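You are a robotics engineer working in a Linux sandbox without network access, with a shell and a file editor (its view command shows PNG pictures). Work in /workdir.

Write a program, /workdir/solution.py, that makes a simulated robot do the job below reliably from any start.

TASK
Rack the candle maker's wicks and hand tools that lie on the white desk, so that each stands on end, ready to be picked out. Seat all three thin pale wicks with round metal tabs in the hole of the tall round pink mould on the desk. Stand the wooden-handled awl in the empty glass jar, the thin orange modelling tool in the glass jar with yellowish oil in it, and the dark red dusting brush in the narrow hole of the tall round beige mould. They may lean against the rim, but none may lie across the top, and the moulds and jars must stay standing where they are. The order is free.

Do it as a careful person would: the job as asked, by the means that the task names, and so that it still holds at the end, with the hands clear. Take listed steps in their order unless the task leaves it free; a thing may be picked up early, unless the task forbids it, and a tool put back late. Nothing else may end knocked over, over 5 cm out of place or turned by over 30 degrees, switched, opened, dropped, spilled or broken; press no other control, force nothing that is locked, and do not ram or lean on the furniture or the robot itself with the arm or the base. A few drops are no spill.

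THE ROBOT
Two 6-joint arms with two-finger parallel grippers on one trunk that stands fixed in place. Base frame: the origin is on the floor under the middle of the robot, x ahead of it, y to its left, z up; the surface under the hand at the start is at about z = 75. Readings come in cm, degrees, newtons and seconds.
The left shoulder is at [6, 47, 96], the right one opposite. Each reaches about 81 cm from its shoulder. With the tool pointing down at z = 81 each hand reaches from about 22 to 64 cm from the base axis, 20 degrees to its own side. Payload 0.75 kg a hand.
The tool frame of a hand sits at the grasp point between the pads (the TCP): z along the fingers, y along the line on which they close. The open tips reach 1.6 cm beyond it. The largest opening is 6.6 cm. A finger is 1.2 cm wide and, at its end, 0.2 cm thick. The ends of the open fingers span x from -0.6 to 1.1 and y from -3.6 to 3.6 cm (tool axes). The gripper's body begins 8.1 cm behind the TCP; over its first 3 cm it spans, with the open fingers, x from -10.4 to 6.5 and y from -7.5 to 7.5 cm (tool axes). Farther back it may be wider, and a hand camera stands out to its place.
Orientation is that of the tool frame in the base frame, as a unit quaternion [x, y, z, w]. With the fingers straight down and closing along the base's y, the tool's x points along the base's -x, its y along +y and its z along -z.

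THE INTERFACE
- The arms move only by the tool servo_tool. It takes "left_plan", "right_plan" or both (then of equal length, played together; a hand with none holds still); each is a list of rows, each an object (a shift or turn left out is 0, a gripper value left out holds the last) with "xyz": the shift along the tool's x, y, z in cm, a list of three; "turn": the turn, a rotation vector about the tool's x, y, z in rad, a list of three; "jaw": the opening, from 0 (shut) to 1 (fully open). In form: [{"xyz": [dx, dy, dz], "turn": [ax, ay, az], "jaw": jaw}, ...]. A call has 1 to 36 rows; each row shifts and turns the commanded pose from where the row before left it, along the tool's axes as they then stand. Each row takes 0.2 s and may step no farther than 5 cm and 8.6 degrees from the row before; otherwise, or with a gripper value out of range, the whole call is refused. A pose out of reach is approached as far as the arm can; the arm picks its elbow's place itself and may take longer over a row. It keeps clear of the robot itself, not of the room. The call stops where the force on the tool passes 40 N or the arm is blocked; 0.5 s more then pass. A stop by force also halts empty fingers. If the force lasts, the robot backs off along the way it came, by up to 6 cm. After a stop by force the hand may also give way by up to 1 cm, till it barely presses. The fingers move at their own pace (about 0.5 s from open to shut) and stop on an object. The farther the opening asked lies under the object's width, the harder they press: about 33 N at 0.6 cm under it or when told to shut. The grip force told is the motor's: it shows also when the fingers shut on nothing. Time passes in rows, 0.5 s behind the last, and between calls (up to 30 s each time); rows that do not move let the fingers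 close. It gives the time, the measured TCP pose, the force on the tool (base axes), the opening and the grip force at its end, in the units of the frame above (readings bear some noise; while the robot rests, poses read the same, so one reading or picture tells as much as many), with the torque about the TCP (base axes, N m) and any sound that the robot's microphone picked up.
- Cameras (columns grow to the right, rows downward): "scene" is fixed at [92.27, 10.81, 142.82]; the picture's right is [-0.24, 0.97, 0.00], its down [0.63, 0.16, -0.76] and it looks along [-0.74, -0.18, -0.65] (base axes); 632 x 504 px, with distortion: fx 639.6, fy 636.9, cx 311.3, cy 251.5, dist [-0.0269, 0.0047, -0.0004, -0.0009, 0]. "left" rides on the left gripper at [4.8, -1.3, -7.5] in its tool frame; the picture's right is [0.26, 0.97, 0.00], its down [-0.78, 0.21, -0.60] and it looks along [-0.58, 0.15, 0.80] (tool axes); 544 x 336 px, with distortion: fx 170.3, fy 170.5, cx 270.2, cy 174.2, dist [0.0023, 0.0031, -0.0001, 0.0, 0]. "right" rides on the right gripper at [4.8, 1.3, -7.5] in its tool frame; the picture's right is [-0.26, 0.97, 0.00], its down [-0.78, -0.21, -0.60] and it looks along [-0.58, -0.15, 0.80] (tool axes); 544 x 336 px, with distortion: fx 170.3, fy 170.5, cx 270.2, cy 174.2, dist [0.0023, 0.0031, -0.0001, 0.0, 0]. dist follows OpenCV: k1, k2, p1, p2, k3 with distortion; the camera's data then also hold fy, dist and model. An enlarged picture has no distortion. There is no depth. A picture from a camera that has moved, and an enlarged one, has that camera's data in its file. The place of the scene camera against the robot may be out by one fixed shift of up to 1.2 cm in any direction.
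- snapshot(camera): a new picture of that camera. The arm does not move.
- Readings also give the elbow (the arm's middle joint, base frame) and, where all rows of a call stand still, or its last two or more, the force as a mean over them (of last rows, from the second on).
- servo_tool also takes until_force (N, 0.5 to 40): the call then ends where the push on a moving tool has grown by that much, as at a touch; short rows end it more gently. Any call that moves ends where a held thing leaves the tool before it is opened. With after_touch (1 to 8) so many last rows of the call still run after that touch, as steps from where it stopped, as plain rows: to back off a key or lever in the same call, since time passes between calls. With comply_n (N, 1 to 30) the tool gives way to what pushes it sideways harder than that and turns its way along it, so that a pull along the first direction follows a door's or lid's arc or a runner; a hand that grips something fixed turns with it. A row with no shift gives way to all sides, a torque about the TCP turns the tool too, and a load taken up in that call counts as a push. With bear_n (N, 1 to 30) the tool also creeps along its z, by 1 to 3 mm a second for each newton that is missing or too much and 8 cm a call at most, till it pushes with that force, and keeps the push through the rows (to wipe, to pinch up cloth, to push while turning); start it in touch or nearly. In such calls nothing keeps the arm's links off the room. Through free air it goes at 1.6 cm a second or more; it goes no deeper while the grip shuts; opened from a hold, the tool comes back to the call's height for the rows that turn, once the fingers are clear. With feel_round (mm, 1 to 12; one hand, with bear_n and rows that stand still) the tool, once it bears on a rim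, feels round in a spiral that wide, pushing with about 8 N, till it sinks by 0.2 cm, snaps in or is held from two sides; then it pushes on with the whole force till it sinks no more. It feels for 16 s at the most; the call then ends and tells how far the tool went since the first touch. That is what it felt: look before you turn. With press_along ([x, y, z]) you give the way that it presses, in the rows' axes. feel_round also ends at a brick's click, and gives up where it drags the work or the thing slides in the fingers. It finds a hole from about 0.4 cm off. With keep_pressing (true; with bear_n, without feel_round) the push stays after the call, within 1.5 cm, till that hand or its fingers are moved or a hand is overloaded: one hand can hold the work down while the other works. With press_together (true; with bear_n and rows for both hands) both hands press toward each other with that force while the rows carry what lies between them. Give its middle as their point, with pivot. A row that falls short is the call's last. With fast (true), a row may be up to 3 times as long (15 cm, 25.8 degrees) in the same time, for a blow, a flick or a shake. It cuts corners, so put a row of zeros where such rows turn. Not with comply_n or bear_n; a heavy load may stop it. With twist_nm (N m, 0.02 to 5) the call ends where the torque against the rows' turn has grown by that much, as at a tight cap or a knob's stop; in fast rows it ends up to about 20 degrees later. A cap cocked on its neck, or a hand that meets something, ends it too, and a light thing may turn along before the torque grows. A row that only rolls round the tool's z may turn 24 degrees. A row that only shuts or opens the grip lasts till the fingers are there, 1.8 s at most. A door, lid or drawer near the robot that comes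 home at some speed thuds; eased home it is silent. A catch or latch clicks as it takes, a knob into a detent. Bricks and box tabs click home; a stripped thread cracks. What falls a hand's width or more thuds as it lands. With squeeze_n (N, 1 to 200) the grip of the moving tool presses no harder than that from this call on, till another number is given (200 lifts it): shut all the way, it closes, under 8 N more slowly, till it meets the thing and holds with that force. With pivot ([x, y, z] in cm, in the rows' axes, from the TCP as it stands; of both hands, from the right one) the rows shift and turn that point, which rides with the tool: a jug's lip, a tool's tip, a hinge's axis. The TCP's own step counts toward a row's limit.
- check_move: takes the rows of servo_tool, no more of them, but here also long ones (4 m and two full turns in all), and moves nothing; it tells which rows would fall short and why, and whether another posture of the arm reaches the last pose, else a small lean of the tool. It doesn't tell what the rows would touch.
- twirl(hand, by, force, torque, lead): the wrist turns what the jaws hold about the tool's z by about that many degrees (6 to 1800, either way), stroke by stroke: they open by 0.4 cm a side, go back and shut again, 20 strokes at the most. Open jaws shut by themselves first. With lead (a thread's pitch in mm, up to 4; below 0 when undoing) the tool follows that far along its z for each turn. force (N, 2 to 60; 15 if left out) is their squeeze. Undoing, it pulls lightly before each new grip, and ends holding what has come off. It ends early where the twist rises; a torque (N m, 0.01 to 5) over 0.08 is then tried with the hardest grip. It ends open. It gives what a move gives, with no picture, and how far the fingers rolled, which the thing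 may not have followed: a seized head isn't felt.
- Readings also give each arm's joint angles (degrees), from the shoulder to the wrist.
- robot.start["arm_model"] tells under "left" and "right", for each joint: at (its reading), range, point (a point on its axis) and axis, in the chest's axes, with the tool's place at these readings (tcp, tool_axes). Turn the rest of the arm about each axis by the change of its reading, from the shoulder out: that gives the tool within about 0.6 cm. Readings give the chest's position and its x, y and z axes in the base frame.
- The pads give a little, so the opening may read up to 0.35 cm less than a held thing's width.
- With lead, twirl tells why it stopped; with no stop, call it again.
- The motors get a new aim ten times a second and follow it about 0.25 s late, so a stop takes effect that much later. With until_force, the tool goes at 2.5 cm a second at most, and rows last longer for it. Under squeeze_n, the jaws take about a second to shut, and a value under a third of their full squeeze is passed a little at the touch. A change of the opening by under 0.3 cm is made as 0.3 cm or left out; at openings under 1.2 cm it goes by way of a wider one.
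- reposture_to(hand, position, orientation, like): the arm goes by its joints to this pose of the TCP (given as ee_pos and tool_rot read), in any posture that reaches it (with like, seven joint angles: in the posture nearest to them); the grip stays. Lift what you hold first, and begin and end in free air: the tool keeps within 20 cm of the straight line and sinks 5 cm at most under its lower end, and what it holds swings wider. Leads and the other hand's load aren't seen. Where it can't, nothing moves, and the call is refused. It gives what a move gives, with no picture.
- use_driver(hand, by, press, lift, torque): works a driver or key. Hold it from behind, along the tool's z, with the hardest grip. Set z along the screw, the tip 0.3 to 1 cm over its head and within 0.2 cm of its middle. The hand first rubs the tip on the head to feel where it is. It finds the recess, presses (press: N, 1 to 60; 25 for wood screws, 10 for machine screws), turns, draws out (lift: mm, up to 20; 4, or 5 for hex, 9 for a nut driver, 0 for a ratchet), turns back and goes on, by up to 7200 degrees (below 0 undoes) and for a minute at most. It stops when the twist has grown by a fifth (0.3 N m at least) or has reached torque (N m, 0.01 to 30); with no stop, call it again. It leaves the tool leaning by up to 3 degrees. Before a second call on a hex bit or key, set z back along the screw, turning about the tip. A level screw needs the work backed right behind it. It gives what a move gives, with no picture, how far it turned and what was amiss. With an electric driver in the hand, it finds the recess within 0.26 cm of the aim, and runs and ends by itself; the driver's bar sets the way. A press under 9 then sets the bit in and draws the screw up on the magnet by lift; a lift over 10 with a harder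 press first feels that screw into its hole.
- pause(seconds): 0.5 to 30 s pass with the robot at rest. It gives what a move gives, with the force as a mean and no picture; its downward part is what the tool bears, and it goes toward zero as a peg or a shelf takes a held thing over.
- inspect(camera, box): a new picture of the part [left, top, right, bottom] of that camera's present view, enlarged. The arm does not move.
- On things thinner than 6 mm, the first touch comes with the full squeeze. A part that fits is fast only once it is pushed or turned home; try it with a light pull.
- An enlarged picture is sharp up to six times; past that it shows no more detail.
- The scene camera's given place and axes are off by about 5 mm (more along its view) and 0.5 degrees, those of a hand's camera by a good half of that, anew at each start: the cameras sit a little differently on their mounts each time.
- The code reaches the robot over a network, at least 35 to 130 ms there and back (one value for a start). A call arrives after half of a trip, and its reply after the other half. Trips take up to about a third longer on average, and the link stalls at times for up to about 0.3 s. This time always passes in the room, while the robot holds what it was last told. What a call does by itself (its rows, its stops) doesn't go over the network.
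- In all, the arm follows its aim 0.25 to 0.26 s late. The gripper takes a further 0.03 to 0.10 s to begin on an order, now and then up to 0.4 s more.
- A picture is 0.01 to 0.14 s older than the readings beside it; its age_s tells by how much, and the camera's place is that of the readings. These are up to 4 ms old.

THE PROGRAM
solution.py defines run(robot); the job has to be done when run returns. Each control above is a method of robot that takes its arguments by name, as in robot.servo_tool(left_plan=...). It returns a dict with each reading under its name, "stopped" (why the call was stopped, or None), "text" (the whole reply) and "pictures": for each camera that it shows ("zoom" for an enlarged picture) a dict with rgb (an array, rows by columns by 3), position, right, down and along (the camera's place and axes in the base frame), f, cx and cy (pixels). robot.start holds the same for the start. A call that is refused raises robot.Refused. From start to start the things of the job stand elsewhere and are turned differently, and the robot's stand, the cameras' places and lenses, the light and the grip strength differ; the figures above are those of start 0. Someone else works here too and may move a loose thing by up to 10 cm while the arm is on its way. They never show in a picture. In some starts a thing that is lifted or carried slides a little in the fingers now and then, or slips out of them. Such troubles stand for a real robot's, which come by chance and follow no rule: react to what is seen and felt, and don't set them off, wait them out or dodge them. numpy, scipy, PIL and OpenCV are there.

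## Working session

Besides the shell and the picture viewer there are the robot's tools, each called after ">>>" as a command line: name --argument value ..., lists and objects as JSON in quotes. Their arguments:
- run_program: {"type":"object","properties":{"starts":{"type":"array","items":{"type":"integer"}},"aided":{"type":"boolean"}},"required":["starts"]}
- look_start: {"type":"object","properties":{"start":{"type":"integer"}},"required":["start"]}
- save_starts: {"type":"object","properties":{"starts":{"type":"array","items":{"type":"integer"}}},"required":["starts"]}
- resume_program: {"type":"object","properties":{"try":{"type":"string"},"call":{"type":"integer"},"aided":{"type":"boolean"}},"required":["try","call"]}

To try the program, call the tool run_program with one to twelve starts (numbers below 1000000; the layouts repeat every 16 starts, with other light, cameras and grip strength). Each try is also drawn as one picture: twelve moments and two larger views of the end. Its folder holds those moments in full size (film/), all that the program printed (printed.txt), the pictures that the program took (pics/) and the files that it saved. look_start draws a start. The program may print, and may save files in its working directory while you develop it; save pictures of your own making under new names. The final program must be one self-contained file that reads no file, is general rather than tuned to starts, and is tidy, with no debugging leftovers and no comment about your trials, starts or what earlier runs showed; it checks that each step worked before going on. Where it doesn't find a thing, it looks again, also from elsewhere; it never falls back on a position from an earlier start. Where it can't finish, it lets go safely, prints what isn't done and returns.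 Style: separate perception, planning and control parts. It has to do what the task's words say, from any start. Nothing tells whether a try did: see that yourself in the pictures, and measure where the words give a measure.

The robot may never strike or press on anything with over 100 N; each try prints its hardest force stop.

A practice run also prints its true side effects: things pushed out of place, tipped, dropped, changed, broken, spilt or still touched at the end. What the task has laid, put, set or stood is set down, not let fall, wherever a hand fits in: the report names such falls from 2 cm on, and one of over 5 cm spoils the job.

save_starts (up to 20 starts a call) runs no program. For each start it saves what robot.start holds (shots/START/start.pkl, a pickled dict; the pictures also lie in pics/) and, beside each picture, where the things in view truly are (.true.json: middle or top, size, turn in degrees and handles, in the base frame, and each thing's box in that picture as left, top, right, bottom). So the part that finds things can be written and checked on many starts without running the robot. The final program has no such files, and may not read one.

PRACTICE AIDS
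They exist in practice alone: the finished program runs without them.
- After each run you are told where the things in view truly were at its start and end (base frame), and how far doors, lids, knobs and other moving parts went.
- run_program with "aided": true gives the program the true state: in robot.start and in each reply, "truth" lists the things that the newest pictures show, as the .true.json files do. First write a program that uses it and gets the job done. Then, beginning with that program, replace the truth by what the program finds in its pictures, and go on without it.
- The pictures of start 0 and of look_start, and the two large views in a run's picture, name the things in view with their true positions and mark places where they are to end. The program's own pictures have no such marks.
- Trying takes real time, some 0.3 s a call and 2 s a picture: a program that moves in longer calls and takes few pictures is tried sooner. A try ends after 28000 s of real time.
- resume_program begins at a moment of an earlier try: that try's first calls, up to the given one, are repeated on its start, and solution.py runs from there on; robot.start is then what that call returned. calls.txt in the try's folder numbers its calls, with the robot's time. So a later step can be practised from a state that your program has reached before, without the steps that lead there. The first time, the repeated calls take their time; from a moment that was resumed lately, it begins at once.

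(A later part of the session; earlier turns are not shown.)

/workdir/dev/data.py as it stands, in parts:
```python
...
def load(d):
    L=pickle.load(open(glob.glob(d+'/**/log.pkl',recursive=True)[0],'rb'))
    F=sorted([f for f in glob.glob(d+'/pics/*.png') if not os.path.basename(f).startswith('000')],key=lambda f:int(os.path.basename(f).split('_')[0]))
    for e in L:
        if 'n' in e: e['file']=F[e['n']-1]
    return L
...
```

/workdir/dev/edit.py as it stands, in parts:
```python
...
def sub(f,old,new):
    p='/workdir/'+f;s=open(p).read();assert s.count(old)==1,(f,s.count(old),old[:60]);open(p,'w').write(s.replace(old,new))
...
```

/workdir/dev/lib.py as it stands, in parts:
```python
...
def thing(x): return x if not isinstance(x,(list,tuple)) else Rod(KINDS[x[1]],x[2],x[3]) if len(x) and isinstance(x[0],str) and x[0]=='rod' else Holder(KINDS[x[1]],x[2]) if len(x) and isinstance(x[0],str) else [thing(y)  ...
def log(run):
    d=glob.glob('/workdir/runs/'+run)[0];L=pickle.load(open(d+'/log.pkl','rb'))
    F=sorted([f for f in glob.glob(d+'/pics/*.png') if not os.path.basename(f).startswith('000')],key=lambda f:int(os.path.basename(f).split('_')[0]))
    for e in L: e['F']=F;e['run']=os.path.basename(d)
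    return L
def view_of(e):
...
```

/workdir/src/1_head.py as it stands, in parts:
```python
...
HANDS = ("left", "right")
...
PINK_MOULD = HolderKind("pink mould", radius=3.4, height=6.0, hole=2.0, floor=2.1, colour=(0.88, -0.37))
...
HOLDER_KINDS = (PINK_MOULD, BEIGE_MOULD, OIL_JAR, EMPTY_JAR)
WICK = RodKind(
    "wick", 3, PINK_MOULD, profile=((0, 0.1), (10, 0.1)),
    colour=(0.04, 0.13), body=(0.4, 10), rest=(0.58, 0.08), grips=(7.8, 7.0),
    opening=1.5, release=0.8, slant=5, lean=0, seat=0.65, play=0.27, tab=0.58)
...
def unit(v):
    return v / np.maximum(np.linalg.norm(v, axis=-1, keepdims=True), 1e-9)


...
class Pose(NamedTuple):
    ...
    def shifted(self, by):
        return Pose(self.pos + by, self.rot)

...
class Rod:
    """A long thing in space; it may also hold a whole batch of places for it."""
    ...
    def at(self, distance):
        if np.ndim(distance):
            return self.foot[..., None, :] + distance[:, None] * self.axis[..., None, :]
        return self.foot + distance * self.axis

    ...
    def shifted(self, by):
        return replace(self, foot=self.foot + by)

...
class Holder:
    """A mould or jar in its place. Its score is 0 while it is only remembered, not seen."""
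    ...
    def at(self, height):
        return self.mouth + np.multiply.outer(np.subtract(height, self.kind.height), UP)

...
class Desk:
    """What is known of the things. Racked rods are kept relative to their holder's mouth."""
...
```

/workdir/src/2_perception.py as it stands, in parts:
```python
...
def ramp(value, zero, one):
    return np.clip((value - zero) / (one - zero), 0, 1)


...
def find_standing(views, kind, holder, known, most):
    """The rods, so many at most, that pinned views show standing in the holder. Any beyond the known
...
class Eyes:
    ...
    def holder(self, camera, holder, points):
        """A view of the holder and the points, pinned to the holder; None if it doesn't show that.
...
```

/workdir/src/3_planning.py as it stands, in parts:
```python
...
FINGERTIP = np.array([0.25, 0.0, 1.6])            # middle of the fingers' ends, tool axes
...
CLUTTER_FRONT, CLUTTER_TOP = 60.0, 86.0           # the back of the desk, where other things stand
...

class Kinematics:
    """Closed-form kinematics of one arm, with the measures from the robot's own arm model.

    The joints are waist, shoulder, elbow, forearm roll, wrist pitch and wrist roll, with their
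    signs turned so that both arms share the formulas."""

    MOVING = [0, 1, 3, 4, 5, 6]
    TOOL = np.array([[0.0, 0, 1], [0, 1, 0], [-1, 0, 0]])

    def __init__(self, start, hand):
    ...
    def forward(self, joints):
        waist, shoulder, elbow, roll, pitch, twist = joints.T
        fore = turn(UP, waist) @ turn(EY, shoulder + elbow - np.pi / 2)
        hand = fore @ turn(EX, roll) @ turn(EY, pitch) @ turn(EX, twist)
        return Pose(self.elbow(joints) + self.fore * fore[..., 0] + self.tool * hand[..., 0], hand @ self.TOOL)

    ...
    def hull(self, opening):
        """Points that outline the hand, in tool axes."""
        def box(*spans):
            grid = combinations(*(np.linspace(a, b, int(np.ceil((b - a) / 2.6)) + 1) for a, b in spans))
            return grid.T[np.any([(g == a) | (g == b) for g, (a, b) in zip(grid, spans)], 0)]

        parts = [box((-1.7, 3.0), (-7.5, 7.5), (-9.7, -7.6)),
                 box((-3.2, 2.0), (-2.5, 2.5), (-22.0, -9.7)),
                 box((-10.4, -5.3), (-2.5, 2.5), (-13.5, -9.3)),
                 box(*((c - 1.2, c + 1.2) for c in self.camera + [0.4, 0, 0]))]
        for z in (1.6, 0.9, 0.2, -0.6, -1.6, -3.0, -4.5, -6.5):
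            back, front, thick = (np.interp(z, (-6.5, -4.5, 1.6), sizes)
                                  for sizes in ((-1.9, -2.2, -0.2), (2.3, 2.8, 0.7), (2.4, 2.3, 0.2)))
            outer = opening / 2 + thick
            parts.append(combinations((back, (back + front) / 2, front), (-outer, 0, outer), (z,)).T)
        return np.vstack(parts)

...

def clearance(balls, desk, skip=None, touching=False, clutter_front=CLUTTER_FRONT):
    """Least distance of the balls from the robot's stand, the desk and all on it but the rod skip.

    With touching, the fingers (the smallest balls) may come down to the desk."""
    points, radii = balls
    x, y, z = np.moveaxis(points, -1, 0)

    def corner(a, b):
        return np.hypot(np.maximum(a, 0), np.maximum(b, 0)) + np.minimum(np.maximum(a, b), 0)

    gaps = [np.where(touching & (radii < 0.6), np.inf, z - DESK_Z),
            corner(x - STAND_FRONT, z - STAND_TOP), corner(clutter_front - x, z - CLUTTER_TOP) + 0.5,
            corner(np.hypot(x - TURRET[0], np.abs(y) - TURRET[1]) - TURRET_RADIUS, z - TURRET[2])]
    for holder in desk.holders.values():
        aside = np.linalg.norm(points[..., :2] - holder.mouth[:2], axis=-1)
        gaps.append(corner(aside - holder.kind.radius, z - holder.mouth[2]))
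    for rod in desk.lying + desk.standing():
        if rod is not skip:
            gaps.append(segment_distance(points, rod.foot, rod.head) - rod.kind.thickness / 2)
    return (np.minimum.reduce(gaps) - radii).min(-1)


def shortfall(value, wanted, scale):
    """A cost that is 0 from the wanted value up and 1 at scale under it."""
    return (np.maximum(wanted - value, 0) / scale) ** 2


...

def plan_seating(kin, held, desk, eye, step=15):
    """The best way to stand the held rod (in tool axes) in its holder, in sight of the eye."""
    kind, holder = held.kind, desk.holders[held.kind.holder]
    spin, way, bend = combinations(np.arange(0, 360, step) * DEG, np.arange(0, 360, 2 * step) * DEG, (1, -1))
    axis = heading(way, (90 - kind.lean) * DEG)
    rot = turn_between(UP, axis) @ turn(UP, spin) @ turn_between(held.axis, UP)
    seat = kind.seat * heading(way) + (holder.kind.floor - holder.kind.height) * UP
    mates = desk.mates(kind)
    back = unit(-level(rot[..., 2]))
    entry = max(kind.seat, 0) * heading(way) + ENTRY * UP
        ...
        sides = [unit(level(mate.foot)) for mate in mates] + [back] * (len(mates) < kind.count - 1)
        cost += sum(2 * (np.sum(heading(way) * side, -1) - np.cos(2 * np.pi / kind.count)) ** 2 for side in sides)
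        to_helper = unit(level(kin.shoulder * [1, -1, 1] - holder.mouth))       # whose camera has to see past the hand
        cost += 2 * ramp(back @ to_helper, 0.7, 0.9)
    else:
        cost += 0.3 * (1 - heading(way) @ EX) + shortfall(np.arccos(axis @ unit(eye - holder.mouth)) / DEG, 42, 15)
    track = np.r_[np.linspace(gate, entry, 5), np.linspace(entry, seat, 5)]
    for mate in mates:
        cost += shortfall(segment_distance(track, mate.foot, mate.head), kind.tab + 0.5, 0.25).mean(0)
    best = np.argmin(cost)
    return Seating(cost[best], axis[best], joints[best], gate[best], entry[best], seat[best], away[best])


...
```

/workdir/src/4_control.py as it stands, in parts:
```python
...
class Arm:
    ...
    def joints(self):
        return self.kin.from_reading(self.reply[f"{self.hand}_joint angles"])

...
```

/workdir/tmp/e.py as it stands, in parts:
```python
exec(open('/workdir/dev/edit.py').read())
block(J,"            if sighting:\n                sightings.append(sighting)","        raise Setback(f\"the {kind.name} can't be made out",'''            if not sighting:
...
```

```bash
cd /workdir; cat src/2_perception.py | tail -n +331; cat dev/edit.py dev/lib.py dev/see.py dev/pinkend.py
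```

```text
    """Likely places of a rod of that kind in a plan of the desk, starting from thin streaks of its colour."""
    width = int(PLAN_DETAIL * (2 * kind.thickness + 0.3)) | 1
    thin = cv2.morphologyEx(plan.layer(likeness, kind.colour), cv2.MORPH_TOPHAT, np.ones((width, width), np.uint8))
    seeds = peaks(blurred(np.minimum(thin, 1), max(width / 8, 1.5)) - 0.2, 15, 1000)
    seeds = plan.cast(seeds[:, ::-1], DESK_Z + np.mean(kind.rest))
    directions = heading(np.arange(0, 360, 2 if kind.tab else 4) * DEG)
    leads = []
    for seed in seeds[on_desk(seeds)][:100 * kind.count]:
        scores = rod_scores(plan, lying_rod(kind, seed, directions))
        forth = directions[scores.argmax()]
        back = directions[np.argmax(scores + (directions @ forth < -0.9))]
        leads.append((scores.max(), seed, (forth, back)))
    rods = []
    for _, seed, ways in sorted(leads, key=lambda lead: -lead[0]):
        if len(rods) < kind.count + 4 and all(segment_distance(seed, rod.foot, rod.head) > 0.6 for rod in rods):
            ways = [fit_lying(plan, lying_rod(kind, seed, way), (5, 0.6), 3 * DEG) for way in ways]
            rod = max(ways, key=lambda way: way.score + 0.5 * tab_shade(plan, way))
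            if all(np.linalg.norm(rod.middle - other.middle) > 1 for other in rods):
                rods.append(rod)
    return rods


def rod_distance(rod, foot, head):
    """How far most of the rod's body is from the line between the two points."""
    return np.median(segment_distance(rod.at(np.linspace(*rod.kind.body, 7)), foot, head))


def clearest(rods, desk, spacing):
    """Of all that was taken for lying rods the clearest: one in each place, and no more than there can be."""
    kept = []
    for rod in sorted(rods, key=lambda each: -each.score):
        most = rod.kind.count if rod.score > CLEAR_ROD else desk.missing(rod.kind)
        if (sum(other.kind is rod.kind for other in kept) < most
                and all(rod_distance(rod, other.foot, other.head) > spacing for other in kept)):
            kept.append(rod)
    return kept


def find_rods(plan, desk):
    """The rods that lie in a plan of the desk, leaving out those that stand in the holders."""
    def in_plan(points):
        return plan.cast(plan.project(np.array(points)), DESK_Z + 0.4)

    found = []
    for rod in (rod for kind in ROD_KINDS for rod in seek_rods(plan, kind)):
        rod.score -= 0.15 * sum(np.linalg.norm(rod.middle - blank) < 4 for blank in desk.blanks)
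        taken = [rod_distance(rod, *in_plan([other.foot, other.head])) < 2.0 for other in desk.standing()]
        for holder in desk.holders.values():
            taken.append(segment_distance(holder.at(0), rod.foot, rod.head) < holder.kind.radius - 0.7)
            if holder.kind is rod.kind.holder and desk.mates(rod.kind):
                taken.append(segment_distance(in_plan(holder.mouth), rod.foot, rod.head) < holder.kind.hole + 0.5)
        if rod.score > SURE_ROD and desk_share(plan, rod) > 0.3 and not any(taken):
            found.append(rod)
    return clearest(found, desk, 1.0)


def sight_holder(view, holder, reach, step):
    """Where the holder seems to be to a camera that is turned against its readings. Reach and step
    count aside, up, round the line of sight and, if given, along it."""
    sight = holder.mouth - view.place
    side = unit(np.cross(UP, sight))

    def vary(aside, up, roll, farther=0.0):
        swing = turn(up * side + aside * np.cross(side, unit(sight)) + roll * sight, 1 / np.linalg.norm(sight))
        mouth = view.place + swing @ sight + farther * (swing @ unit(sight))
        return Holder(holder.kind, mouth, axis=swing @ holder.axis)

    return best_fit(view.but(blur=1.0), holder_scores, vary, reach, step, rounds=2)


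def pin(view, seen, holder):
    """The view with its camera moved so that the seen holder comes to where that is thought to be.
    Whatever it shows near the holder is then right relative to it."""
    back = turn_between(seen.axis, UP)
    return view.but(place=holder.mouth + back @ (view.place - seen.mouth), matrix=view.matrix @ back.T)


def across_sight(view, rod):
    """Two directions square to the line of sight to the rod: across the rod and along it."""
    side = unit(np.cross(rod.axis, rod.middle - view.place))
    return side, unit(np.cross(rod.middle - view.place, side))


def fit_held(view, rod, reach):
    """The rod in the air as the view shows it, at the distance where it is thought to be."""
    side, up = across_sight(view, rod)
    centre = np.mean(rod.kind.body)
    fine = 1.0 if rod.kind.tab else 2.0

    def vary(ahead, aside, angle, nod):
        axis = unit(rod.axis + angle * side + nod * np.cross(side, rod.axis))
        return Rod(rod.kind, rod.middle + ahead * up + aside * side - centre * axis, axis)

    return best_fit(view, rod_scores, vary, (max(reach, 2.0), reach, (5 + 3 * reach) * DEG, 4 * DEG),
                    (0.3, 0.12 * fine, 1.5 * DEG * fine, 4 * DEG))


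class Sighting(NamedTuple):
    eye: np.ndarray
    rod: Rod
    marks: list             # distance from the foot, and doubts across and along the rod


def sight_rod(view, rod, reach, roll):
    """What a pinned view, whose camera may be rolled by that much, shows of a rod in the air, or
    None. If need be, it is sought farther off."""
    for wider in (1, 1.8):
        seen = fit_held(view, rod, wider * reach)
        if seen.score > SURE_ROD:
            return Sighting(view.place, seen, [(at, 0.08 + roll * (at + 2), 0.3 + 0.03 * at) for at in rod.kind.body])
    return None


def sight_tab(view, rod):
    """What a pinned view shows of the tab of a rod that is close over its holder, or None. The
    stems are all alike, but those that stand in the holder show no tab."""
    side, up = across_sight(view, rod)
    seen = best_fit(view, tab_scores, lambda a, b: rod.shifted(a * side + b * up), (2.0, 1.6), (0.1, 0.1))
    return Sighting(view.place, seen, [(0.0, 0.12, 0.18)]) if seen.score > SURE_ROD else None


def fuse(sightings, expected):
    """The rod that best explains what pinned views show of it, by least squares on its foot and
    head. Also gives how far its foot may be off: without bounds, if the views disagree."""
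    length = expected.kind.length
    rows, values = [], []

    def claim(direction, shares, rod, doubt):
        rows.append(np.outer(shares, direction).ravel() / doubt)
        values.append(rows[-1] @ np.r_[rod.foot, rod.head])

    for direction, doubt in ((EX, 2.5), (EY, 2.5), (UP, 1.0)):
        claim(direction, (0.3, 0.7), expected, doubt)
        claim(direction, (-1, 1), expected, 4 * DEG * length)
    claim(expected.axis, (-1, 1), expected, 0.02)
    for eye, rod, marks in sightings:
        side = unit(np.cross(rod.axis, rod.foot - eye))
        for distance, across, along in marks:
            shares = (1 - distance / length, distance / length)
            claim(side, shares, rod, across)
            claim(unit(np.cross(side, rod.at(distance) - eye)), shares, rod, along)
    rows, values = np.array(rows), np.array(values)
    spread = np.linalg.inv(rows.T @ rows)
    foot, head = np.split(spread @ rows.T @ values, 2)
    misfit = np.sum((rows @ np.r_[foot, head] - values) ** 2) / (len(rows) - 6)
    doubt = np.sqrt(np.linalg.eigvalsh(spread[:2, :2])[-1]) if misfit < 2.2 else np.inf
    return Rod(expected.kind, foot, unit(head - foot), misfit), doubt


def looks_double(view, rod):
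    """Whether a stem shows so wide before its red holder that there are two side by side."""
    side, _ = across_sight(view, rod)
    offsets = np.linspace(-3, 3, 25)[:, None] * rod.kind.thickness * side
    strip = rod.at(np.linspace(0.3, 0.9, 12) * rod.kind.length)[:, None] + offsets
    grey = view.sample(view.layer(greyness, rod.kind.holder.colour) * view.free, strip)
    widths = grey[np.all(grey[:, [0, -1]] < 0.2, 1)].sum(1) / 4
    return len(widths) > 2 and np.median(widths) > 1.55


def find_standing(views, kind, holder, known, most):
    """The rods, so many at most, that pinned views show standing in the holder. Any beyond the known
    ones has to show well in several; where the views leave it open, a known one keeps its place."""
    depth, hole = holder.kind.height - holder.kind.floor, holder.kind.hole

    def within(radius, x, y):
        return (x * EX + y * EY) * radius / np.maximum(np.hypot(x, y), radius)

    def vary(foot_x, foot_y, neck_x, neck_y):
        foot = within(hole - 1.5 * kind.tab, foot_x, foot_y) - depth * UP
        return Rod(kind, holder.mouth + foot, unit(within(hole + 0.2, neck_x, neck_y) - foot))

    def each_view(all_views, rods):
        return np.array([rod_scores(view, rods, depth - 0.2) for view in all_views])

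    def scores(all_views, rods):
        strays = [np.linalg.norm(rods.head - holder.mouth - rod.head, axis=-1) for rod in known]
        bonus = 0.1 * ramp(np.min(strays, 0, initial=np.inf), 1.5, 0.5)
        return np.sqrt(np.maximum(each_view(all_views, rods), 0.1)).mean(0) ** 2 + bonus

    found = []
    reach = np.array([hole - 1.5 * kind.tab] * 2 + [hole] * 2)
    while len(found) < most:
        rest = [view.without(found) for view in views]
        rod = best_fit(rest, scores, vary, reach, reach / [4, 4, 11, 11], 2)
        showings = np.sum(each_view(rest, Rod(kind, rod.foot[None], rod.axis[None])) > SURE_ROD)
        if showings < (1 if len(found) < len(known) and rod.score > SURE_ROD else 2):
            break
        found.append(rod)
    for rod in list(found):
        rest = [view.without(other for other in found if other is not rod) for view in views]
        if len(found) < min(len(known), most) and sum(looks_double(view, rod) for view in rest) > 1:
            found.append(rod)
    return found


class Eyes:
    """Takes enlarged pictures with the three cameras."""

    def __init__(self, robot):
        self.robot = robot
        self.scene = View.of(robot.start["pictures"]["scene"])

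    def _whole(self, camera):
        return self.scene if camera == "scene" else View.of(self.robot.snapshot(camera=camera)["pictures"][camera])

    def _part(self, camera, whole, low, high):
        reply = self.robot.inspect(camera=camera, box=[int(edge) for edge in (*low, *high)])
        return View.of(reply["pictures"]["zoom"], whole.tint).but(place=whole.place)

    def look(self, camera, points, margin):
        """A view of the points with a margin round them, as far as the camera takes them in."""
        whole = self._whole(camera)
        pixels = whole.project(np.array(points)[:, None] + margin * np.r_[np.eye(3), -np.eye(3)]).reshape(-1, 2)
        low = np.clip(pixels.min(0), 0, whole.size - 40)
        return self._part(camera, whole, low, np.clip(pixels.max(0), low + 40, whole.size))

    def plan(self, camera):
        """A plan of the desk; of a hand's camera, the part under it."""
        whole = self._whole(camera)
        spots = DESK_SPOTS
        if camera != "scene":
            spots = spots[np.linalg.norm(level(spots - whole.place), axis=1) < 32]
        tile = whole.size / 3
        stride = (whole.size - tile) / 3
        pixels = np.r_[whole.project(spots), [whole.size / 2]]
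        pixels = pixels[np.all((pixels >= 0) & (pixels < whole.size), 1)]
        corners = stride * np.unique(np.clip(np.round((pixels - tile / 2) / stride), 0, 3).astype(int), axis=0)
        tiles = [self._part(camera, whole, corner, corner + tile) for corner in corners]
        return plan_view(tiles, spots.min(0)[:2] - 6, spots.max(0)[:2] + 6)

    def lying(self, hand, rod, reach):
        """The lying rod as the hand's camera shows it, or None. In a burnt-out picture it may be faint."""
        view = self.look(hand, [rod.foot, rod.head], reach + 0.5).but(blur=0.7)
        seen = fit_lying(view, rod, (reach, reach))
        return seen if seen.score > SURE_ROD - 0.18 * ramp(burnt(view).mean(), 0.15, 0.4) else None

    def holder(self, camera, holder, points):
        """A view of the holder and the points, pinned to the holder; None if it doesn't show that.
        The scene camera has told where the holder is, while a hand's camera has to find it first."""
        seen, roll = holder, 0.3 * DEG
        if camera != "scene":
            wide = self.look(camera, [holder.at(4)], 10.0)
            seen, roll = sight_holder(wide, holder, (6, 6, 7 * DEG), (0.17, 0.17, 3.5 * DEG)), 4 * DEG
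        points = np.r_[holder.mouth + 2 * np.array([EX, -EX, EY, -EY]), [holder.at(1.5)], points]
        view = self.look(camera, points + seen.mouth - holder.mouth, 3.0)
        seen = sight_holder(view, seen, (0.6, 0.6, roll, 2.0), (0.12, 0.12, roll / 2, 1.0))
        return pin(view, seen, holder) if seen.score > SURE_HOLDER - 0.22 else None

import re
def sub(f,old,new):
    p='/workdir/'+f;s=open(p).read();assert s.count(old)==1,(f,s.count(old),old[:60]);open(p,'w').write(s.replace(old,new))
def block(f,start,end,new):
    p='/workdir/'+f;s=open(p).read();assert s.count(start)==1,(f,s.count(start),start);a=s.index(start);b=s.index(end,a+len(start)) if end else len(s);open(p,'w').write(s[:a]+new+s[b:])
H,P,N,C,J,D='src/1_head.py','src/2_perception.py','src/3_planning.py','src/4_control.py','src/5_job.py','dev/debug.py'
import sys,time,glob;sys.path.insert(0,'/workdir/dev')
from data import *
exec(compile(''.join(open('/workdir/'+f).read() for f in ['src/1_head.py','dev/truth.py','src/2_perception.py','src/3_planning.py','src/4_control.py']),'all','exec'))
def sheet(ims,cols,out,w=None):
    ims=[np.clip(i,0,255).astype(np.uint8) for i in ims];ims=[np.dstack([i]*3) if i.ndim==2 else i for i in ims]
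    if w: ims=[cv2.resize(i,(w,i.shape[0]*w//i.shape[1]),interpolation=cv2.INTER_AREA) for i in ims]
    H=max(i.shape[0] for i in ims);W=max(i.shape[1] for i in ims);R=-(-len(ims)//cols);o=np.zeros((R*H,cols*W,3),np.uint8)
    for k,i in enumerate(ims): o[k//cols*H:k//cols*H+i.shape[0],k%cols*W:k%cols*W+i.shape[1]]=i
    cv2.imwrite(out,o[...,::-1])
def label(im,t,y=22,s=0.7):
    im=np.ascontiguousarray(np.clip(im,0,255).astype(np.uint8));cv2.putText(im,str(t),(4,y),0,s,(255,0,0),2);return im
def wide_tint(d,cam):
    import json
    f='%s/pics/000_%s'%(d,cam)
    p=json.load(open(f+'.json'));p=p.get('camera',p) if isinstance(p.get('camera'),dict) else p
    return View.of(dict(p,rgb=cv2.imread(f+'.png')[...,::-1])).tint
def centre(r): return r.at(r.kind.length/2)
def draw_rod(im,v,r,c=(0,0,255)):
    s=np.linspace(0,r.kind.length,40);side=unit(np.cross(r.axis,r.foot-v.place));R=r.kind.radius(s)[:,None]+(0.15 if r.kind.tab else 0)
    P=v.project(np.r_[r.at(s)+R*side,(r.at(s)-R*side)[::-1]]);cv2.polylines(im,[np.int32(P*16)],True,c,1,cv2.LINE_AA,4)
    P=v.project(arc(r.foot[None],side[None],np.cross(side,r.axis)[None],r.kind.tab or .1,np.arange(0,360,20))[0]);cv2.polylines(im,[np.int32(P*16)],True,(0,200,0),1,cv2.LINE_AA,4)
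def draw_holder(im,v,h,c=(0,0,255)):
    for r,z in((h.kind.hole,0),(h.kind.radius,0),(h.kind.radius,h.kind.height)):
        P=v.project(h.mouth-z*UP+r*heading(np.arange(0,360,10)*DEG))
        for p in P: cv2.circle(im,tuple(np.int32(p*16)),12,c,-1,cv2.LINE_AA,4)
KINDS={k.name:k for k in ROD_KINDS+HOLDER_KINDS}
def thing(x): return x if not isinstance(x,(list,tuple)) else Rod(KINDS[x[1]],x[2],x[3]) if len(x) and isinstance(x[0],str) and x[0]=='rod' else Holder(KINDS[x[1]],x[2]) if len(x) and isinstance(x[0],str) else [thing(y) for y in x]
def log(run):
    d=glob.glob('/workdir/runs/'+run)[0];L=pickle.load(open(d+'/log.pkl','rb'))
    F=sorted([f for f in glob.glob(d+'/pics/*.png') if not os.path.basename(f).startswith('000')],key=lambda f:int(os.path.basename(f).split('_')[0]))
    for e in L: e['F']=F;e['run']=os.path.basename(d)
    return L
def view_of(e):
    import json
    if isinstance(e['n'],tuple):
        T=[]
        for f in e['F'][e['n'][0]-1:e['n'][1]]:
            if 'zoom' not in f: continue
            p=json.load(open(f[:-4]+'.json'));p=p['camera'] if isinstance(p.get('camera'),dict) else p
            T.append(View.of(dict(p,rgb=cv2.imread(f)[...,::-1]),e['tint']).but(place=e['place']))
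        return plan_view(T,DESK_SPOTS.min(0)[:2]-6,DESK_SPOTS.max(0)[:2]+6)
    return View(cv2.imread(e['F'][e['n']-1])[...,::-1].astype(np.float32),e['place'],e['matrix'],e['tint'])
import sys,pickle,glob,cv2,numpy as np
# see.py runs expr(tag,c) cols width [slice]
ims=[]
for r in sys.argv[1].split(','):
  for d in sorted(glob.glob('/workdir/runs/'+r)):
    L=pickle.load(open(glob.glob(d+'/**/log.pkl',recursive=True)[0],'rb'))
    I=[cv2.imdecode(e['jpg'],1) for e in L if eval(sys.argv[2],dict(e))]
    if len(sys.argv)>5: I=eval('I['+sys.argv[5]+']')
    for i in I: cv2.putText(i,d.split('/')[-1],(4,46),0,0.6,(0,0,255),2)
    ims+=I
cols,w=int(sys.argv[3]),int(sys.argv[4])
ims=[cv2.resize(i,(w,i.shape[0]*w//i.shape[1]),interpolation=cv2.INTER_AREA) for i in ims]
H=max(i.shape[0] for i in ims);o=np.zeros((-(-len(ims)//cols)*H,cols*w,3),np.uint8)
for k,i in enumerate(ims): o[k//cols*H:k//cols*H+i.shape[0],k%cols*w:k%cols*w+w]=i
cv2.imwrite('/workdir/tmp/a.png',o);print(len(ims),o.shape)
import sys,glob,os,cv2,numpy as np
# the last close pictures of the pink mould in each run
ims=[]
n=int(sys.argv[2])
for run in sorted(glob.glob('/workdir/runs/'+sys.argv[1])):
    F=sorted(glob.glob(run+'/pics/*zoom.png'),key=lambda f:int(os.path.basename(f).split('_')[0]))[::-1]
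    got=[]
    for f in F:
        im=cv2.imread(f);s=im[::4,::4].astype(float)
        m=(s[...,2]>1.7*s[...,1]+8)&(s[...,0]>1.1*s[...,1])
        h,w=m.shape
        if m.mean()>0.10 and m[h//3:2*h//3,w//3:2*w//3].mean()>0.15:
            k=400/max(im.shape[:2]);im=cv2.resize(im,None,fx=k,fy=k,interpolation=cv2.INTER_AREA);o=np.zeros((400,400,3),np.uint8);o[:im.shape[0],:im.shape[1]]=im
            cv2.putText(o,os.path.basename(run)[9:]+' '+os.path.basename(f)[:-9],(4,20),0,0.7,(255,0,0),2);got.append(o)
            if len(got)==n: break
    ims+=got[::-1]
C=int(sys.argv[3])
while len(ims)%C: ims.append(np.zeros((400,400,3),np.uint8))
cv2.imwrite('/workdir/tmp/a.png',np.vstack([np.hstack(ims[i:i+C]) for i in range(0,len(ims),C)]))
```

```bash
cd /workdir; grep -v "^ *[0-9]* c[0-9]*     " runs/045_start410/out.txt | cut -c1-330 | tail -90
```

```text
 476 c539 survey scene p 0.77 [54.9 23.7] b 0.91 [ 52.4 -11.3] j 0.72 [51.6 13.5] e 0.70 [44.1 -1. ] |
 476 c539   seating 11.2 [  -1.   39.  105. -105.   81.  144.] [-0.56  0.32 -3.9 ] away [-0.26  0.91  0.33]
 494 c549   measured rough [-2.13  1.31  2.59] doubt 0.20 mis 0.2 tilt 3.6 
 504 c562   measured fine [-0.88  0.37  0.48] doubt 0.13 mis 0.0 tilt 1.9 
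 521 c578   feel True [-0.03 -0.03  1.67]
Trying again: the wick caught on its way in
 522 c579   TIGHT left 3.3 3.3 14.0 apart 47.2 held 0.2
 528 c591 survey scene p 0.83 [55.  23.5] b 0.91 [ 52.4 -11.5] j 0.73 [51.6 13.3] e 0.70 [44.2 -1.2] |
 528 c591   seating 11.1 [ -2.  36. 106.  76. -77. -38.] [-0.56  0.32 -3.9 ] away [-0.27  0.9   0.33]
 528 c592 CHECK left hand would fall short: row 11, 12, 13, 14, 15, 16, 17, 18, 19, 20 (row 11: the arm can't take that pose from this posture; short by 0.3 cm and 1.0 degrees; another posture of the arm reaches the last pose)
Trying again: the left arm can't go that way
 528 c602 survey scene p 0.77 [55.  23.4] b 0.91 [ 52.4 -11.5] j 0.72 [51.6 13.3] e 0.69 [44.2 -1.2] |
 528 c602   seating 12.0 [-41.  29. 122. -47. -68.  19.] [-0.32  0.56 -3.9 ] away [-0.94 -0.03  0.33]
 528 c602   TIGHT left 14.0 4.7 4.7 apart 45.4 held 0.7
 528 c603 CHECK left hand would fall short: row 12 (row 12: the arm can't take that pose from this posture; short by 1.8 cm and 5.0 degrees; another posture of the arm reaches the last pose)
Trying again: the left arm can't go that way
 528 c613 survey scene p 0.78 [55.  23.4] b 0.91 [ 52.4 -11.5] j 0.72 [51.6 13.3] e 0.70 [44.2 -1.2] |
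 552 c622   feel False [ 0.07 -0.07  0.05]
 554 c623   jaws 0.08 -> 1.48
 567 c634   standing 2/2 views 2 1.04 [-0.4  1.7  0.7] t24 0.82 [-0.3  2.1 -0.1] t40
 576 c646 survey scene p 0.98 [55.  23.4] b 0.91 [ 52.4 -11.5] j 0.72 [51.6 13.3] e 0.71 [44.2 -1.2] | w 0.74 [27. 28.]
 576 c646 RACK wick [27.3  27.7  75.32] 11.5 left [7.8 1.  0.  0. ] [-43.   3. 133.   0.  44. 136.]
 586 c651   close 0.50 [0.54 1.2 ] 2.8
 587 c654   close 0.69 [-0.93 -0.18] -1.7
 592 c660   close 0.55 [ 0.96 -0.02] -0.5
 598 c667   feel True [-0.18  0.11 -0.02]
 600 c668   jaws 1.48 -> 0.08
 602 c669   seating 7.5 [-23.  29. 132.   7. -72.  -3.] [-0.65  0.   -3.9 ] away [-0.82  0.47  0.33]
 602 c670 CHECK left hand would fall short: row 12, 13, 14, 15, 16, 17 (row 12: the arm can't take that pose from this posture; short by 0.3 cm and 2.0 degrees; another posture of the arm reaches the last pose)
Trying again: the left arm can't go that way
 608 c682 survey scene p 0.77 [54.6 24.4] b 0.91 [ 52.  -10.5] j 0.73 [51.2 14.4] e 0.71 [43.8 -0.2] |
 608 c682   seating 8.2 [ -43.   31.  124.  135.   74. -163.] [-0.65  0.   -3.9 ] away [-0.94 -0.    0.33]
 616 c685   NOPIN s 0.01 0.0 r-0
 629 c699   measured rough [-3.11  0.62  2.42] doubt 0.49 mis 0.1 tilt 2.3 
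 637 c707   NOPIN s 0.01 0.1 r-0
Trying again: the wick can't be made out over the pink mould
 663 c740 survey scene p 0.93 [54.5 24.1] b 0.91 [ 51.9 -10.8] j 0.74 [51.2 14. ] e 0.70 [43.7 -0.5] |
 663 c740   seating 9.7 [-44.  32. 123. -47. -75.  17.] [-0.65  0.   -3.9 ] away [-0.94 -0.02  0.33]
 663 c741 CHECK left hand would fall short: row 12, 13, 14, 15, 16, 17, 18, 19, 20 (row 12: the arm can't take that pose from this posture; short by 1.6 cm and 4.0 degrees; another posture of the arm reaches the last pose)
Trying again: the left arm can't go that way
 663 c751 survey scene p 0.94 [54.5 24.1] b 0.91 [ 51.9 -10.8] j 0.73 [51.2 14. ] e 0.70 [43.7 -0.5] |
 663 c751   seating 10.1 [  -2.   38.  108. -107.   82.  146.] [-0.65  0.   -3.9 ] away [-0.26  0.91  0.33]
 680 c761   measured rough [-3.27  0.93  2.54] doubt 0.20 mis 0.1 tilt 1.4 
 690 c774   measured fine [-0.52 -0.    0.92] doubt 0.13 mis 0.0 tilt 0.7 
 702 c785   feel True [0.46 0.06 2.13]
Trying again: the wick caught on its way in
 709 c798 survey scene p 0.91 [55.1 23.6] b 0.91 [ 52.5 -11.3] j 0.73 [51.7 13.5] e 0.70 [44.3 -1. ] |
 709 c798   seating 10.2 [ -3.  37. 107.  73. -80. -36.] [-0.65  0.   -3.9 ] away [-0.28  0.9   0.33]
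 709 c799 CHECK left hand would fall short: row 12, 13, 14, 15, 16, 17, 18, 19, 20, 21 (row 12: the arm can't take that pose from this posture; short by 1.3 cm and 3.0 degrees; another posture of the arm reaches the last pose)
Trying again: the left arm can't go that way
 709 c809 survey scene p 0.85 [55.1 23.6] b 0.91 [ 52.5 -11.3] j 0.73 [51.7 13.5] e 0.70 [44.3 -1. ] |
 729 c819   feel False [-0.03  0.11 -0.05]
 731 c820   jaws 0.08 -> 1.48
 744 c831   standing 2/2 views 2 1.03 [-0.3  1.7  0.6] t25 0.93 [-0.3  2.1 -0.1] t40
 751 c843 survey scene p 0.97 [55.1 23.6] b 0.91 [ 52.5 -11.3] j 0.72 [51.7 13.5] e 0.70 [44.3 -1. ] | w 0.73 [27. 28.]
 751 c843 RACK wick [27.33 28.4  75.32] 17.3 left [7.8 1.  5.  0. ] [-44.   1. 136.   6.  40. 130.]
 761 c848   close 0.43 [-0.07  0.87] 0.8
 766 c854   close 0.68 [ 0.16 -0.1 ] -0.8
 772 c860   feel True [-0.02  0.2  -0.02]
 773 c861   jaws 1.52 -> 0.06
 775 c862   seating 9.2 [ -48.   33.  113.  111.   72. -148.] [-0.65  0.   -3.9 ] away [-0.91 -0.24  0.33]
 782 c865   NOPIN s 0.28 0.4 r-0
Trying again: the pink mould is no longer seen in its place
 786 c877 survey scene p 0.81 [55.  24.5] b 0.91 [ 52.4 -10.4] j 0.72 [51.7 14.4] e 0.70 [44.3 -0.2] |
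 786 c877   seating 10.0 [-22.  25. 131.   9. -63.  -3.] [-0.65  0.   -3.9 ] away [-0.82  0.47  0.33]
 786 c878 CHECK left hand would fall short: row 11, 12, 13, 14, 15, 16, 17, 18 (row 11: the arm can't take that pose from this posture; short by 0.6 cm and 1.0 degrees; another posture of the arm reaches the last pose)
Trying again: the left arm can't go that way
 786 c888 survey scene p 0.81 [55.  24.5] b 0.91 [ 52.4 -10.4] j 0.72 [51.7 14.4] e 0.70 [44.3 -0.2] |
 786 c888   seating 11.2 [-48.  33. 113. -69. -72.  32.] [-0.65  0.   -3.9 ] away [-0.91 -0.24  0.33]
 796 c890 OUTOFREACH servo_tool [('left hand out of reach, approached as far as the arm can', "row 12 (row 12: the arm can't take that pose from this posture; short by 1.6 cm and 5.0 degrees)")]
 797 c891 REPOSTURE
Trying again: the left arm fell short of its aim
 800 c903 survey scene p 0.82 [55.1 24.5] b 0.91 [ 52.4 -10.4] j 0.72 [51.7 14.4] e 0.70 [44.3 -0.2] |
 800 c903   seating 12.0 [ -12.   27.  127. -143.   65.  165.] [-0.65  0.   -3.9 ] away [-0.67  0.67  0.33]
 808 c906   NOPIN s 0.24 0.5 r0
 829 c921   measured rough [-2.73  2.21  1.69] doubt 0.35 mis 0.1 tilt 1.8 
 839 c930   NOPIN s 0.08 0.4 r-0
 846 c941   measured fine [-1.12 -0.14  0.65] doubt 0.16 mis 0.1 tilt 2.2 
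 862 c957   feel False [0.22 0.03 0.03]
 864 c958   jaws 0.08 -> 0.76
 878 c969   standing 2/3 views 2 1.06 [-0.2  1.7  0.6] t26 1.01 [-0.6  0.1  1.1] t2
 889 c976   standing 2/3 views 3 0.82 [-0.6  0.1  1.1] t2 0.62 [-0.4  1.7  0.6] t25
 902 c983   standing 3/3 views 4 0.72 [-0.3  1.7  0.7] t24 0.61 [-0.6  0.1  1.1] t2 0.70 [-0.1  2.1 -0.1] t40
 913 c995 survey scene p 0.91 [55.  23.4] b 0.91 [ 52.4 -11.7] j 0.72 [51.7 13.2] e 0.70 [44.2 -1.4] |
 922 c1003   standing 3/3 views 2 1.02 [-0.6  0.   1.1] t3 0.98 [-0.6  1.6  0.6] t25 0.82 [-0.4  2.1 -0.1] t40
 934 c1013   standing 1/1 views 2 0.99 [2.7 0.4 1. ] t34
 944 c1023   standing 1/1 views 2 1.10 [ 1.4 -0.2 -0.5] t36
 953 c1033   standing 1/1 views 2 1.02 [3.7 0.  3.6] t40
All wicks and tools stand in their holders.
 958 c1035 end; cpu 139
```

```bash
cd /workdir; grep -l CHECK runs/0{29,3*,4*}_*/out.txt | wc -l; ls runs/0{29,3*,4*}_*/out.txt | wc -l; grep -c CHECK runs/0{29,3*,4*}_*/out.txt | grep -v ":0"; grep -h "Trying again" runs/0{29,30,31,33,35,37}_*/{out,printed}.txt | cut -c1-90 | sort | uniq -c | sort -rn
```

```text
5
60
runs/029_start101/out.txt:1
runs/029_start119/out.txt:1
runs/033_start301/out.txt:27
runs/035_start401/out.txt:2
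runs/045_start410/out.txt:8
     25 Trying again: the left arm can't go that way
     23 Trying again: the wick is not where it was seen
     20 Trying again: the wick can't be made out over the pink mould
     11 Trying again: the left arm fell short of its aim
     10 Trying again: the left hand finds no way to the pink mould
      7 Trying again: stopped in row 1 (left hand): the force on the tool passed its limit at 40 N
      6 Trying again: the modelling tool is not where it was seen
      6 Trying again: the brush is not where it was seen
      4 Trying again: the modelling tool can't be made out over the jar with oil
      3 Trying again: the right arm can't go that way
      3 Trying again: the beige mould is not where it was seen
      2 Trying again: the right arm fell short of its aim
      2 Trying again: the pink mould is no longer seen in its place
      2 Trying again: the jar with oil is no longer seen in its place
      2 Trying again: the brush does not come to rest over the hole
      2 Trying again: stopped in row 14 (left hand): the held thing left the tool; the commanded p
      2 Trying again: stopped in row 1 (left hand): the force on the tool passed its limit at 43 N
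      1 Trying again: the wick caught on its way in
      1 Trying again: the awl can't be made out over the empty jar
      1 Trying again: stopped in row 23 (left hand): the held thing left the tool; the commanded pgrep: runs/030_*/out.txt: No such file or directory
```

```bash
cd /workdir; cp -r src src_bak6; python - <<'E'
exec(open('/workdir/dev/edit.py').read())
sub(N,'''def clearance(balls, desk, skip=None, touching=False, clutter_front=CLUTTER_FRONT):
''','''def corner(a, b):
    """The distance from a square edge, given those from its two faces."""
    return np.hypot(np.maximum(a, 0), np.maximum(b, 0)) + np.minimum(np.maximum(a, b), 0)


def clearance(balls, desk, skip=None, touching=False, clutter_front=CLUTTER_FRONT):
''')
sub(N,'''    x, y, z = np.moveaxis(points, -1, 0)

    def corner(a, b):
        return np.hypot(np.maximum(a, 0), np.maximum(b, 0)) + np.minimum(np.maximum(a, b), 0)

''','''    x, y, z = np.moveaxis(points, -1, 0)
''')
sub(N,'''            back, front, thick = (np.interp(z, (-6.5, -4.5, 1.6), sizes)
                                  for sizes in ((-1.9, -2.2, -0.2), (2.3, 2.8, 0.7), (2.4, 2.3, 0.2)))
''','''            back, front, thick = finger_section(z)
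''')
sub(N,'''class Kinematics:
''','''def finger_section(z):
    """From where to where a finger spans along the tool's x at that z, and how thick it is."""
    return [np.interp(z, (-6.5, -4.5, 1.6), sizes) for sizes in ((-1.9, -2.2, -0.2), (2.3, 2.8, 0.7), (2.4, 2.3, 0.2))]


class Kinematics:
''')
sub(N,'''def plan_seating(kin, held, desk, eye, step=15):
''','''def finger_gap(poses, opening, rod):
    """How far level fingers that come down to a batch of poses stay from the top of a standing rod."""
    top = rod.at(np.linspace(0.65, 1, 5) * rod.kind.length)
    _, y, z = np.moveaxis((top - poses.pos[:, None]) @ poses.rot, -1, 0)
    return corner(np.abs(y) - opening / 2 - finger_section(z)[2], z - FINGERTIP[2]).min(1)


def plan_seating(kin, held, desk, eye, step=15):
''')
sub(N,'''kind.tab + 0.5, 0.25).mean(0)
''','''kind.tab + 0.5, 0.25).mean(0)
        cost += FG * shortfall(finger_gap(seated, kind.release, mate.shifted(holder.mouth)), 0.6, 0.4)
''')
E
cat dev/data.py | head -30; grep -n "standing\|seating\|RACK\|STOP\|Trying" runs/045_start410/out.txt | cut -c1-200 | head -40
```

```text
import pickle,glob,cv2,os
def load(d):
    L=pickle.load(open(glob.glob(d+'/**/log.pkl',recursive=True)[0],'rb'))
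    F=sorted([f for f in glob.glob(d+'/pics/*.png') if not os.path.basename(f).startswith('000')],key=lambda f:int(os.path.basename(f).split('_')[0]))
    for e in L:
        if 'n' in e: e['file']=F[e['n']-1]
    return L
def pic(e): return dict(e['pic'],rgb=cv2.imread(e['file'])[...,::-1].copy())
2:   5 c14 RACK wick [38.18 13.24 75.32] 3.9 left [7.8 1.  5.  0. ] [-45.  33.  84.  -4.  66. -43.]
9:  30 c40   seating 0.8 [  -4.   38.  103. -104.   77.  142.] [-0.56 -0.33 -3.9 ] away [-0.24  0.91  0.33]
19:  79 c86   standing 1/1 views 2 0.86 [-0.4 -0.5  1.1] t1
21:  85 c98 RACK wick [26.89 19.55 75.32] 7.8 left [7.8 1.  0.  0. ] [-53.  12. 120.   0.  48. 127.]
26: 109 c117   seating 5.6 [ -4.  37. 110.  60. -75. -28.] [ 0.56  0.32 -3.9 ] away [-0.47  0.82  0.33]
36: 156 c162   standing 2/2 views 2 0.86 [-0.4 -0.4  1.1] t3 0.88 [-0.4  1.7  0.8] t20
38: 162 c174 RACK modelling tool [35.4  -0.27 75.45] 0.5 left [10.2  1.  18.   0. ] [ -53.   40.   74.  -17.   55. -121.]
43: 184 c193   seating 0.1 [ -47.   38.   66. -132.  -64.  105.] [-1.6 -0.  -6.1] away [-0.89 -0.32  0.33]
55: 242 c250   standing 1/1 views 2 0.92 [2.7 0.4 1.1] t33
57: 246 c262 RACK awl [26.82 -5.71 75.76] 0.5 right [10.6  1.  18.   0. ] [ 66.  42.  69.  -5.  86. -17.]
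63: 270 c286   seating 0.0 [  59.   42.   58.  136.  -61. -105.] [-1.6 -0.  -6.1] away [-0.94  0.    0.33]
65:Trying again: the right arm can't go that way
67: 274 c299   seating 0.0 [ 59.  42.  58. -44.  61.  75.] [-1.6 -0.  -6.1] away [-0.94  0.    0.33]
77: 335 c360   standing 1/1 views 2 1.00 [ 1.4 -0.  -0.5] t35
79: 340 c372 RACK brush [ 37.91 -36.49  75.53] 0.5 right [ 8.6  1.  25.   0. ] [ 13.  25. 102.   9.  76.  17.]
84: 362 c394   seating 0.0 [ 48.  32.  83. -56.  43.  84.] [-0.2 -0.  -2.6] away [-0.94  0.    0.33]
95: 402 c440   standing 1/1 views 2 0.92 [ 3.8 -0.1  3.5] t41
97: 406 c452 RACK wick [26.4  27.33 75.32] 10.4 left [7.8 1.  0.  0. ] [-44.   3. 133.   0.  44. 136.]
103: 431 c474   seating 7.8 [   0.   42.   98. -103.   83.  142.] [ 0.33  0.56 -3.9 ] away [-0.24  0.91  0.33]
113:STOP c515 1 (left hand):  at 43 N ; the commanded pose is now the measured one
114:Trying again: stopped in row 1 (left hand): the force on the tool passed its limit at 43 N (the readings are from after the stop); the commanded pose is now the measured one
116: 476 c528   seating 8.4 [ -1.  38. 106.  74. -81. -36.] [-0.56  0.32 -3.9 ] away [-0.26  0.91  0.33]
118:Trying again: the left arm can't go that way
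120: 476 c539   seating 11.2 [  -1.   39.  105. -105.   81.  144.] [-0.56  0.32 -3.9 ] away [-0.26  0.91  0.33]
128:Trying again: the wick caught on its way in
131: 528 c591   seating 11.1 [ -2.  36. 106.  76. -77. -38.] [-0.56  0.32 -3.9 ] away [-0.27  0.9   0.33]
133:Trying again: the left arm can't go that way
135: 528 c602   seating 12.0 [-41.  29. 122. -47. -68.  19.] [-0.32  0.56 -3.9 ] away [-0.94 -0.03  0.33]
138:Trying again: the left arm can't go that way
142: 567 c634   standing 2/2 views 2 1.04 [-0.4  1.7  0.7] t24 0.82 [-0.3  2.1 -0.1] t40
144: 576 c646 RACK wick [27.3  27.7  75.32] 11.5 left [7.8 1.  0.  0. ] [-43.   3. 133.   0.  44. 136.]
150: 602 c669   seating 7.5 [-23.  29. 132.   7. -72.  -3.] [-0.65  0.   -3.9 ] away [-0.82  0.47  0.33]
152:Trying again: the left arm can't go that way
154: 608 c682   seating 8.2 [ -43.   31.  124.  135.   74. -163.] [-0.65  0.   -3.9 ] away [-0.94 -0.    0.33]
163:Trying again: the wick can't be made out over the pink mould
165: 663 c740   seating 9.7 [-44.  32. 123. -47. -75.  17.] [-0.65  0.   -3.9 ] away [-0.94 -0.02  0.33]
167:Trying again: the left arm can't go that way
169: 663 c751   seating 10.1 [  -2.   38.  108. -107.   82.  146.] [-0.65  0.   -3.9 ] away [-0.26  0.91  0.33]
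177:Trying again: the wick caught on its way in
179: 709 c798   seating 10.2 [ -3.  37. 107.  73. -80. -36.] [-0.65  0.   -3.9 ] away [-0.28  0.9   0.33]
```

```bash
cd /workdir; cat > dev/fg.py <<'E'
exec(open('dev/lib.py').read())
import re
np.set_printoptions(precision=2,suppress=True,linewidth=200)
st=pickle.load(open('shots/500/start.pkl','rb'))
kins={h:Kinematics(st,h) for h in HANDS};eye=np.array(st['pictures']['scene']['position'])
for d in sorted(glob.glob('runs/0[2-4]*_*/out.txt')):
    run=d.split('/')[1]
    if int(run[:3])<29: continue
    try: Lg=log(run)
    except Exception as e: continue
    lines=open(d).read().split('\n');holders={};mates=[];hand=None;kind=None;first=False
    for l in lines:
        if 'survey scene' in l:
            for k,(a,b) in zip(HOLDER_KINDS,re.findall(r'[pbje] [\d.-]+ \[ *([\d.-]+) +([\d.-]+) *\]',l.split('|')[0])): holders[k]=Holder(k,np.array([float(a),float(b),75+k.height]))
        if 'RACK' in l: kind=l.split()[3];hand='left' if ' left ' in l else 'right';first=True
        if 'standing' in l and kind=='wick':
            c=int(l.split()[1][1:]);E=[e for e in Lg if e['tag']=='stand' and e['c']==c]
            if E:
                h,known=thing(E[0]['args']);mates=[r.shifted(-h.mouth) for r in find_standing([view_of(e) for e in E],WICK,h,known,len(known))] if len(known)<3 else []
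        if 'seating' in l and kind=='wick' and mates and first and len(holders)==4:
            first=False
            held=Rod(WICK,np.array([8.05,0,0.7]),unit(np.array([-1,0,0.08])))
            o=[]
            for FG in (0,1,2):
                desk=Desk(dict(holders),[],mates);p=plan_seating(kins[hand],held,desk,eye)
                if not p: o.append(None);continue
                pose=kins[hand].forward(p.joints[None]).shifted(p.seat-p.gate)
                o.append('%.1f az%.0f gap %.2f'%(p.cost,np.degrees(np.arctan2(p.away[1],p.away[0])),min(finger_gap(pose,0.8,m.shifted(holders[PINK_MOULD].mouth))[0] for m in mates)))
            print(run,len(mates),o,flush=True)
E
timeout 560 python dev/fg.py > tmp/fg.txt 2>&1; wc -l tmp/fg.txt; awk '{ if ($6+0<0.75) print }' tmp/fg.txt | head -60; tail -3 tmp/fg.txt
```

```text
22 tmp/fg.txt
029_start100 1 ['3.1 az90 gap 0.60', '3.1 az90 gap 0.60', '3.1 az90 gap 0.60']
029_start100 2 ['3.9 az105 gap 0.44', '4.0 az120 gap 0.50', '4.1 az120 gap 0.50']
029_start101 1 ['3.1 az120 gap 0.58', '3.1 az120 gap 0.58', '3.1 az120 gap 0.58']
029_start101 2 ['4.3 az180 gap -0.51', '12.1 az180 gap -0.51', '16.7 az135 gap 0.14']
029_start102 1 ['4.1 az105 gap -0.65', '4.4 az180 gap 0.48', '4.5 az180 gap 0.48']
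029_start105 1 ['2.6 az75 gap 0.59', '2.6 az75 gap 0.59', '2.6 az75 gap 0.59']
029_start105 2 ['5.1 az105 gap 0.43', '5.4 az105 gap 0.43', '5.8 az105 gap 0.43']
029_start107 1 ['3.3 az120 gap 0.58', '3.3 az120 gap 0.58', '3.3 az120 gap 0.58']
029_start107 2 ['5.2 az165 gap 0.25', '5.9 az135 gap 0.29', '6.6 az135 gap 0.29']
029_start109 1 ['3.6 az75 gap 0.39', '3.9 az75 gap 0.39', '4.1 az75 gap 0.39']
029_start109 2 ['3.5 az105 gap 0.44', '3.8 az105 gap 0.44', '4.0 az105 gap 0.44']
029_start112 1 ['2.6 az75 gap 0.61', '2.6 az75 gap 0.61', '2.6 az75 gap 0.61']
029_start112 2 ['4.3 az90 gap 0.71', '4.3 az90 gap 0.71', '4.3 az90 gap 0.71']
029_start113 1 ['3.4 az75 gap 0.54', '3.5 az75 gap 0.54', '3.5 az75 gap 0.54']
029_start113 2 ['3.8 az60 gap 0.62', '3.8 az60 gap 0.62', '3.8 az60 gap 0.62']
029_start114 1 ['4.6 az105 gap -0.58', '6.2 az150 gap 0.23', '7.1 az150 gap 0.23']
029_start114 2 ['4.1 az150 gap -0.55', '13.2 az-165 gap -0.50', '18.2 az-150 gap -0.26']
Traceback (most recent call last):
  File "/workdir/dev/fg.py", line 17, in <module>
    c=int(l.split()[1][1:]);E=[e for e in Lg if e['tag']=='stand' and e['c']==c]
ValueError: invalid literal for int() with base 10: 'one:'
  File "/workdir/dev/fg.py", line 17, in <module>
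    c=int(l.split()[1][1:]);E=[e for e in Lg if e['tag']=='stand' and e['c']==c]
ValueError: invalid literal for int() with base 10: 'one:'
```

```bash
cd /workdir; python - <<'E'
exec(open('/workdir/dev/edit.py').read())
sub(N,'''        cost += FG * shortfall(finger_gap(seated, kind.release, mate.shifted(holder.mouth)), 0.6, 0.4)
''','''        cost += FG * ramp(finger_gap(seated, kind.release, mate.shifted(holder.mouth)), 0.6, -0.3) ** 2
''')
sub('dev/fg.py',"if 'standing' in l and","if ' standing ' in l and 'views' in l and")
sub('dev/fg.py',"(0,1,2)","(0,6,12)")
E
timeout 570 python dev/fg.py > tmp/fg.txt 2>&1; wc -l tmp/fg.txt; awk '{ if ($6+0<0.3) print }' tmp/fg.txt | head -60; tail -3 tmp/fg.txt
```

```text
43 tmp/fg.txt
029_start101 2 ['4.3 az180 gap -0.51', '10.4 az180 gap -0.51', '16.5 az180 gap -0.51']
029_start102 1 ['4.1 az105 gap -0.65', '4.4 az180 gap 0.48', '4.5 az180 gap 0.48']
029_start107 2 ['5.2 az165 gap 0.25', '6.0 az135 gap 0.29', '6.8 az135 gap 0.29']
029_start114 1 ['4.6 az105 gap -0.58', '6.4 az150 gap 0.23', '7.4 az150 gap 0.23']
029_start114 2 ['4.1 az150 gap -0.55', '10.8 az105 gap -0.61', '16.9 az105 gap -0.61']
029_start124 2 ['6.3 az75 gap -0.68', '9.8 az120 gap 0.03', '12.7 az120 gap 0.03']
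031_start201 2 ['5.6 az120 gap -0.83', '6.8 az60 gap 0.62', '6.8 az60 gap 0.62']
031_start202 2 ['5.0 az180 gap -0.83', '11.1 az180 gap -0.83', '17.2 az180 gap -0.83']
031_start207 2 ['5.1 az165 gap -0.51', '8.9 az135 gap 0.28', '10.1 az135 gap 0.28']
033_start301 1 ['4.3 az75 gap 0.27', '5.0 az60 gap 0.34', '5.5 az60 gap 0.34']
Traceback (most recent call last):
  File "/workdir/dev/fg.py", line 15, in <module>
    if 'RACK' in l: kind=l.split()[3];hand='left' if ' left ' in l else 'right';first=True
                         ~~~~~~~~~^^^
IndexError: list index out of range
    if 'RACK' in l: kind=l.split()[3];hand='left' if ' left ' in l else 'right';first=True
                         ~~~~~~~~~^^^
IndexError: list index out of range
```

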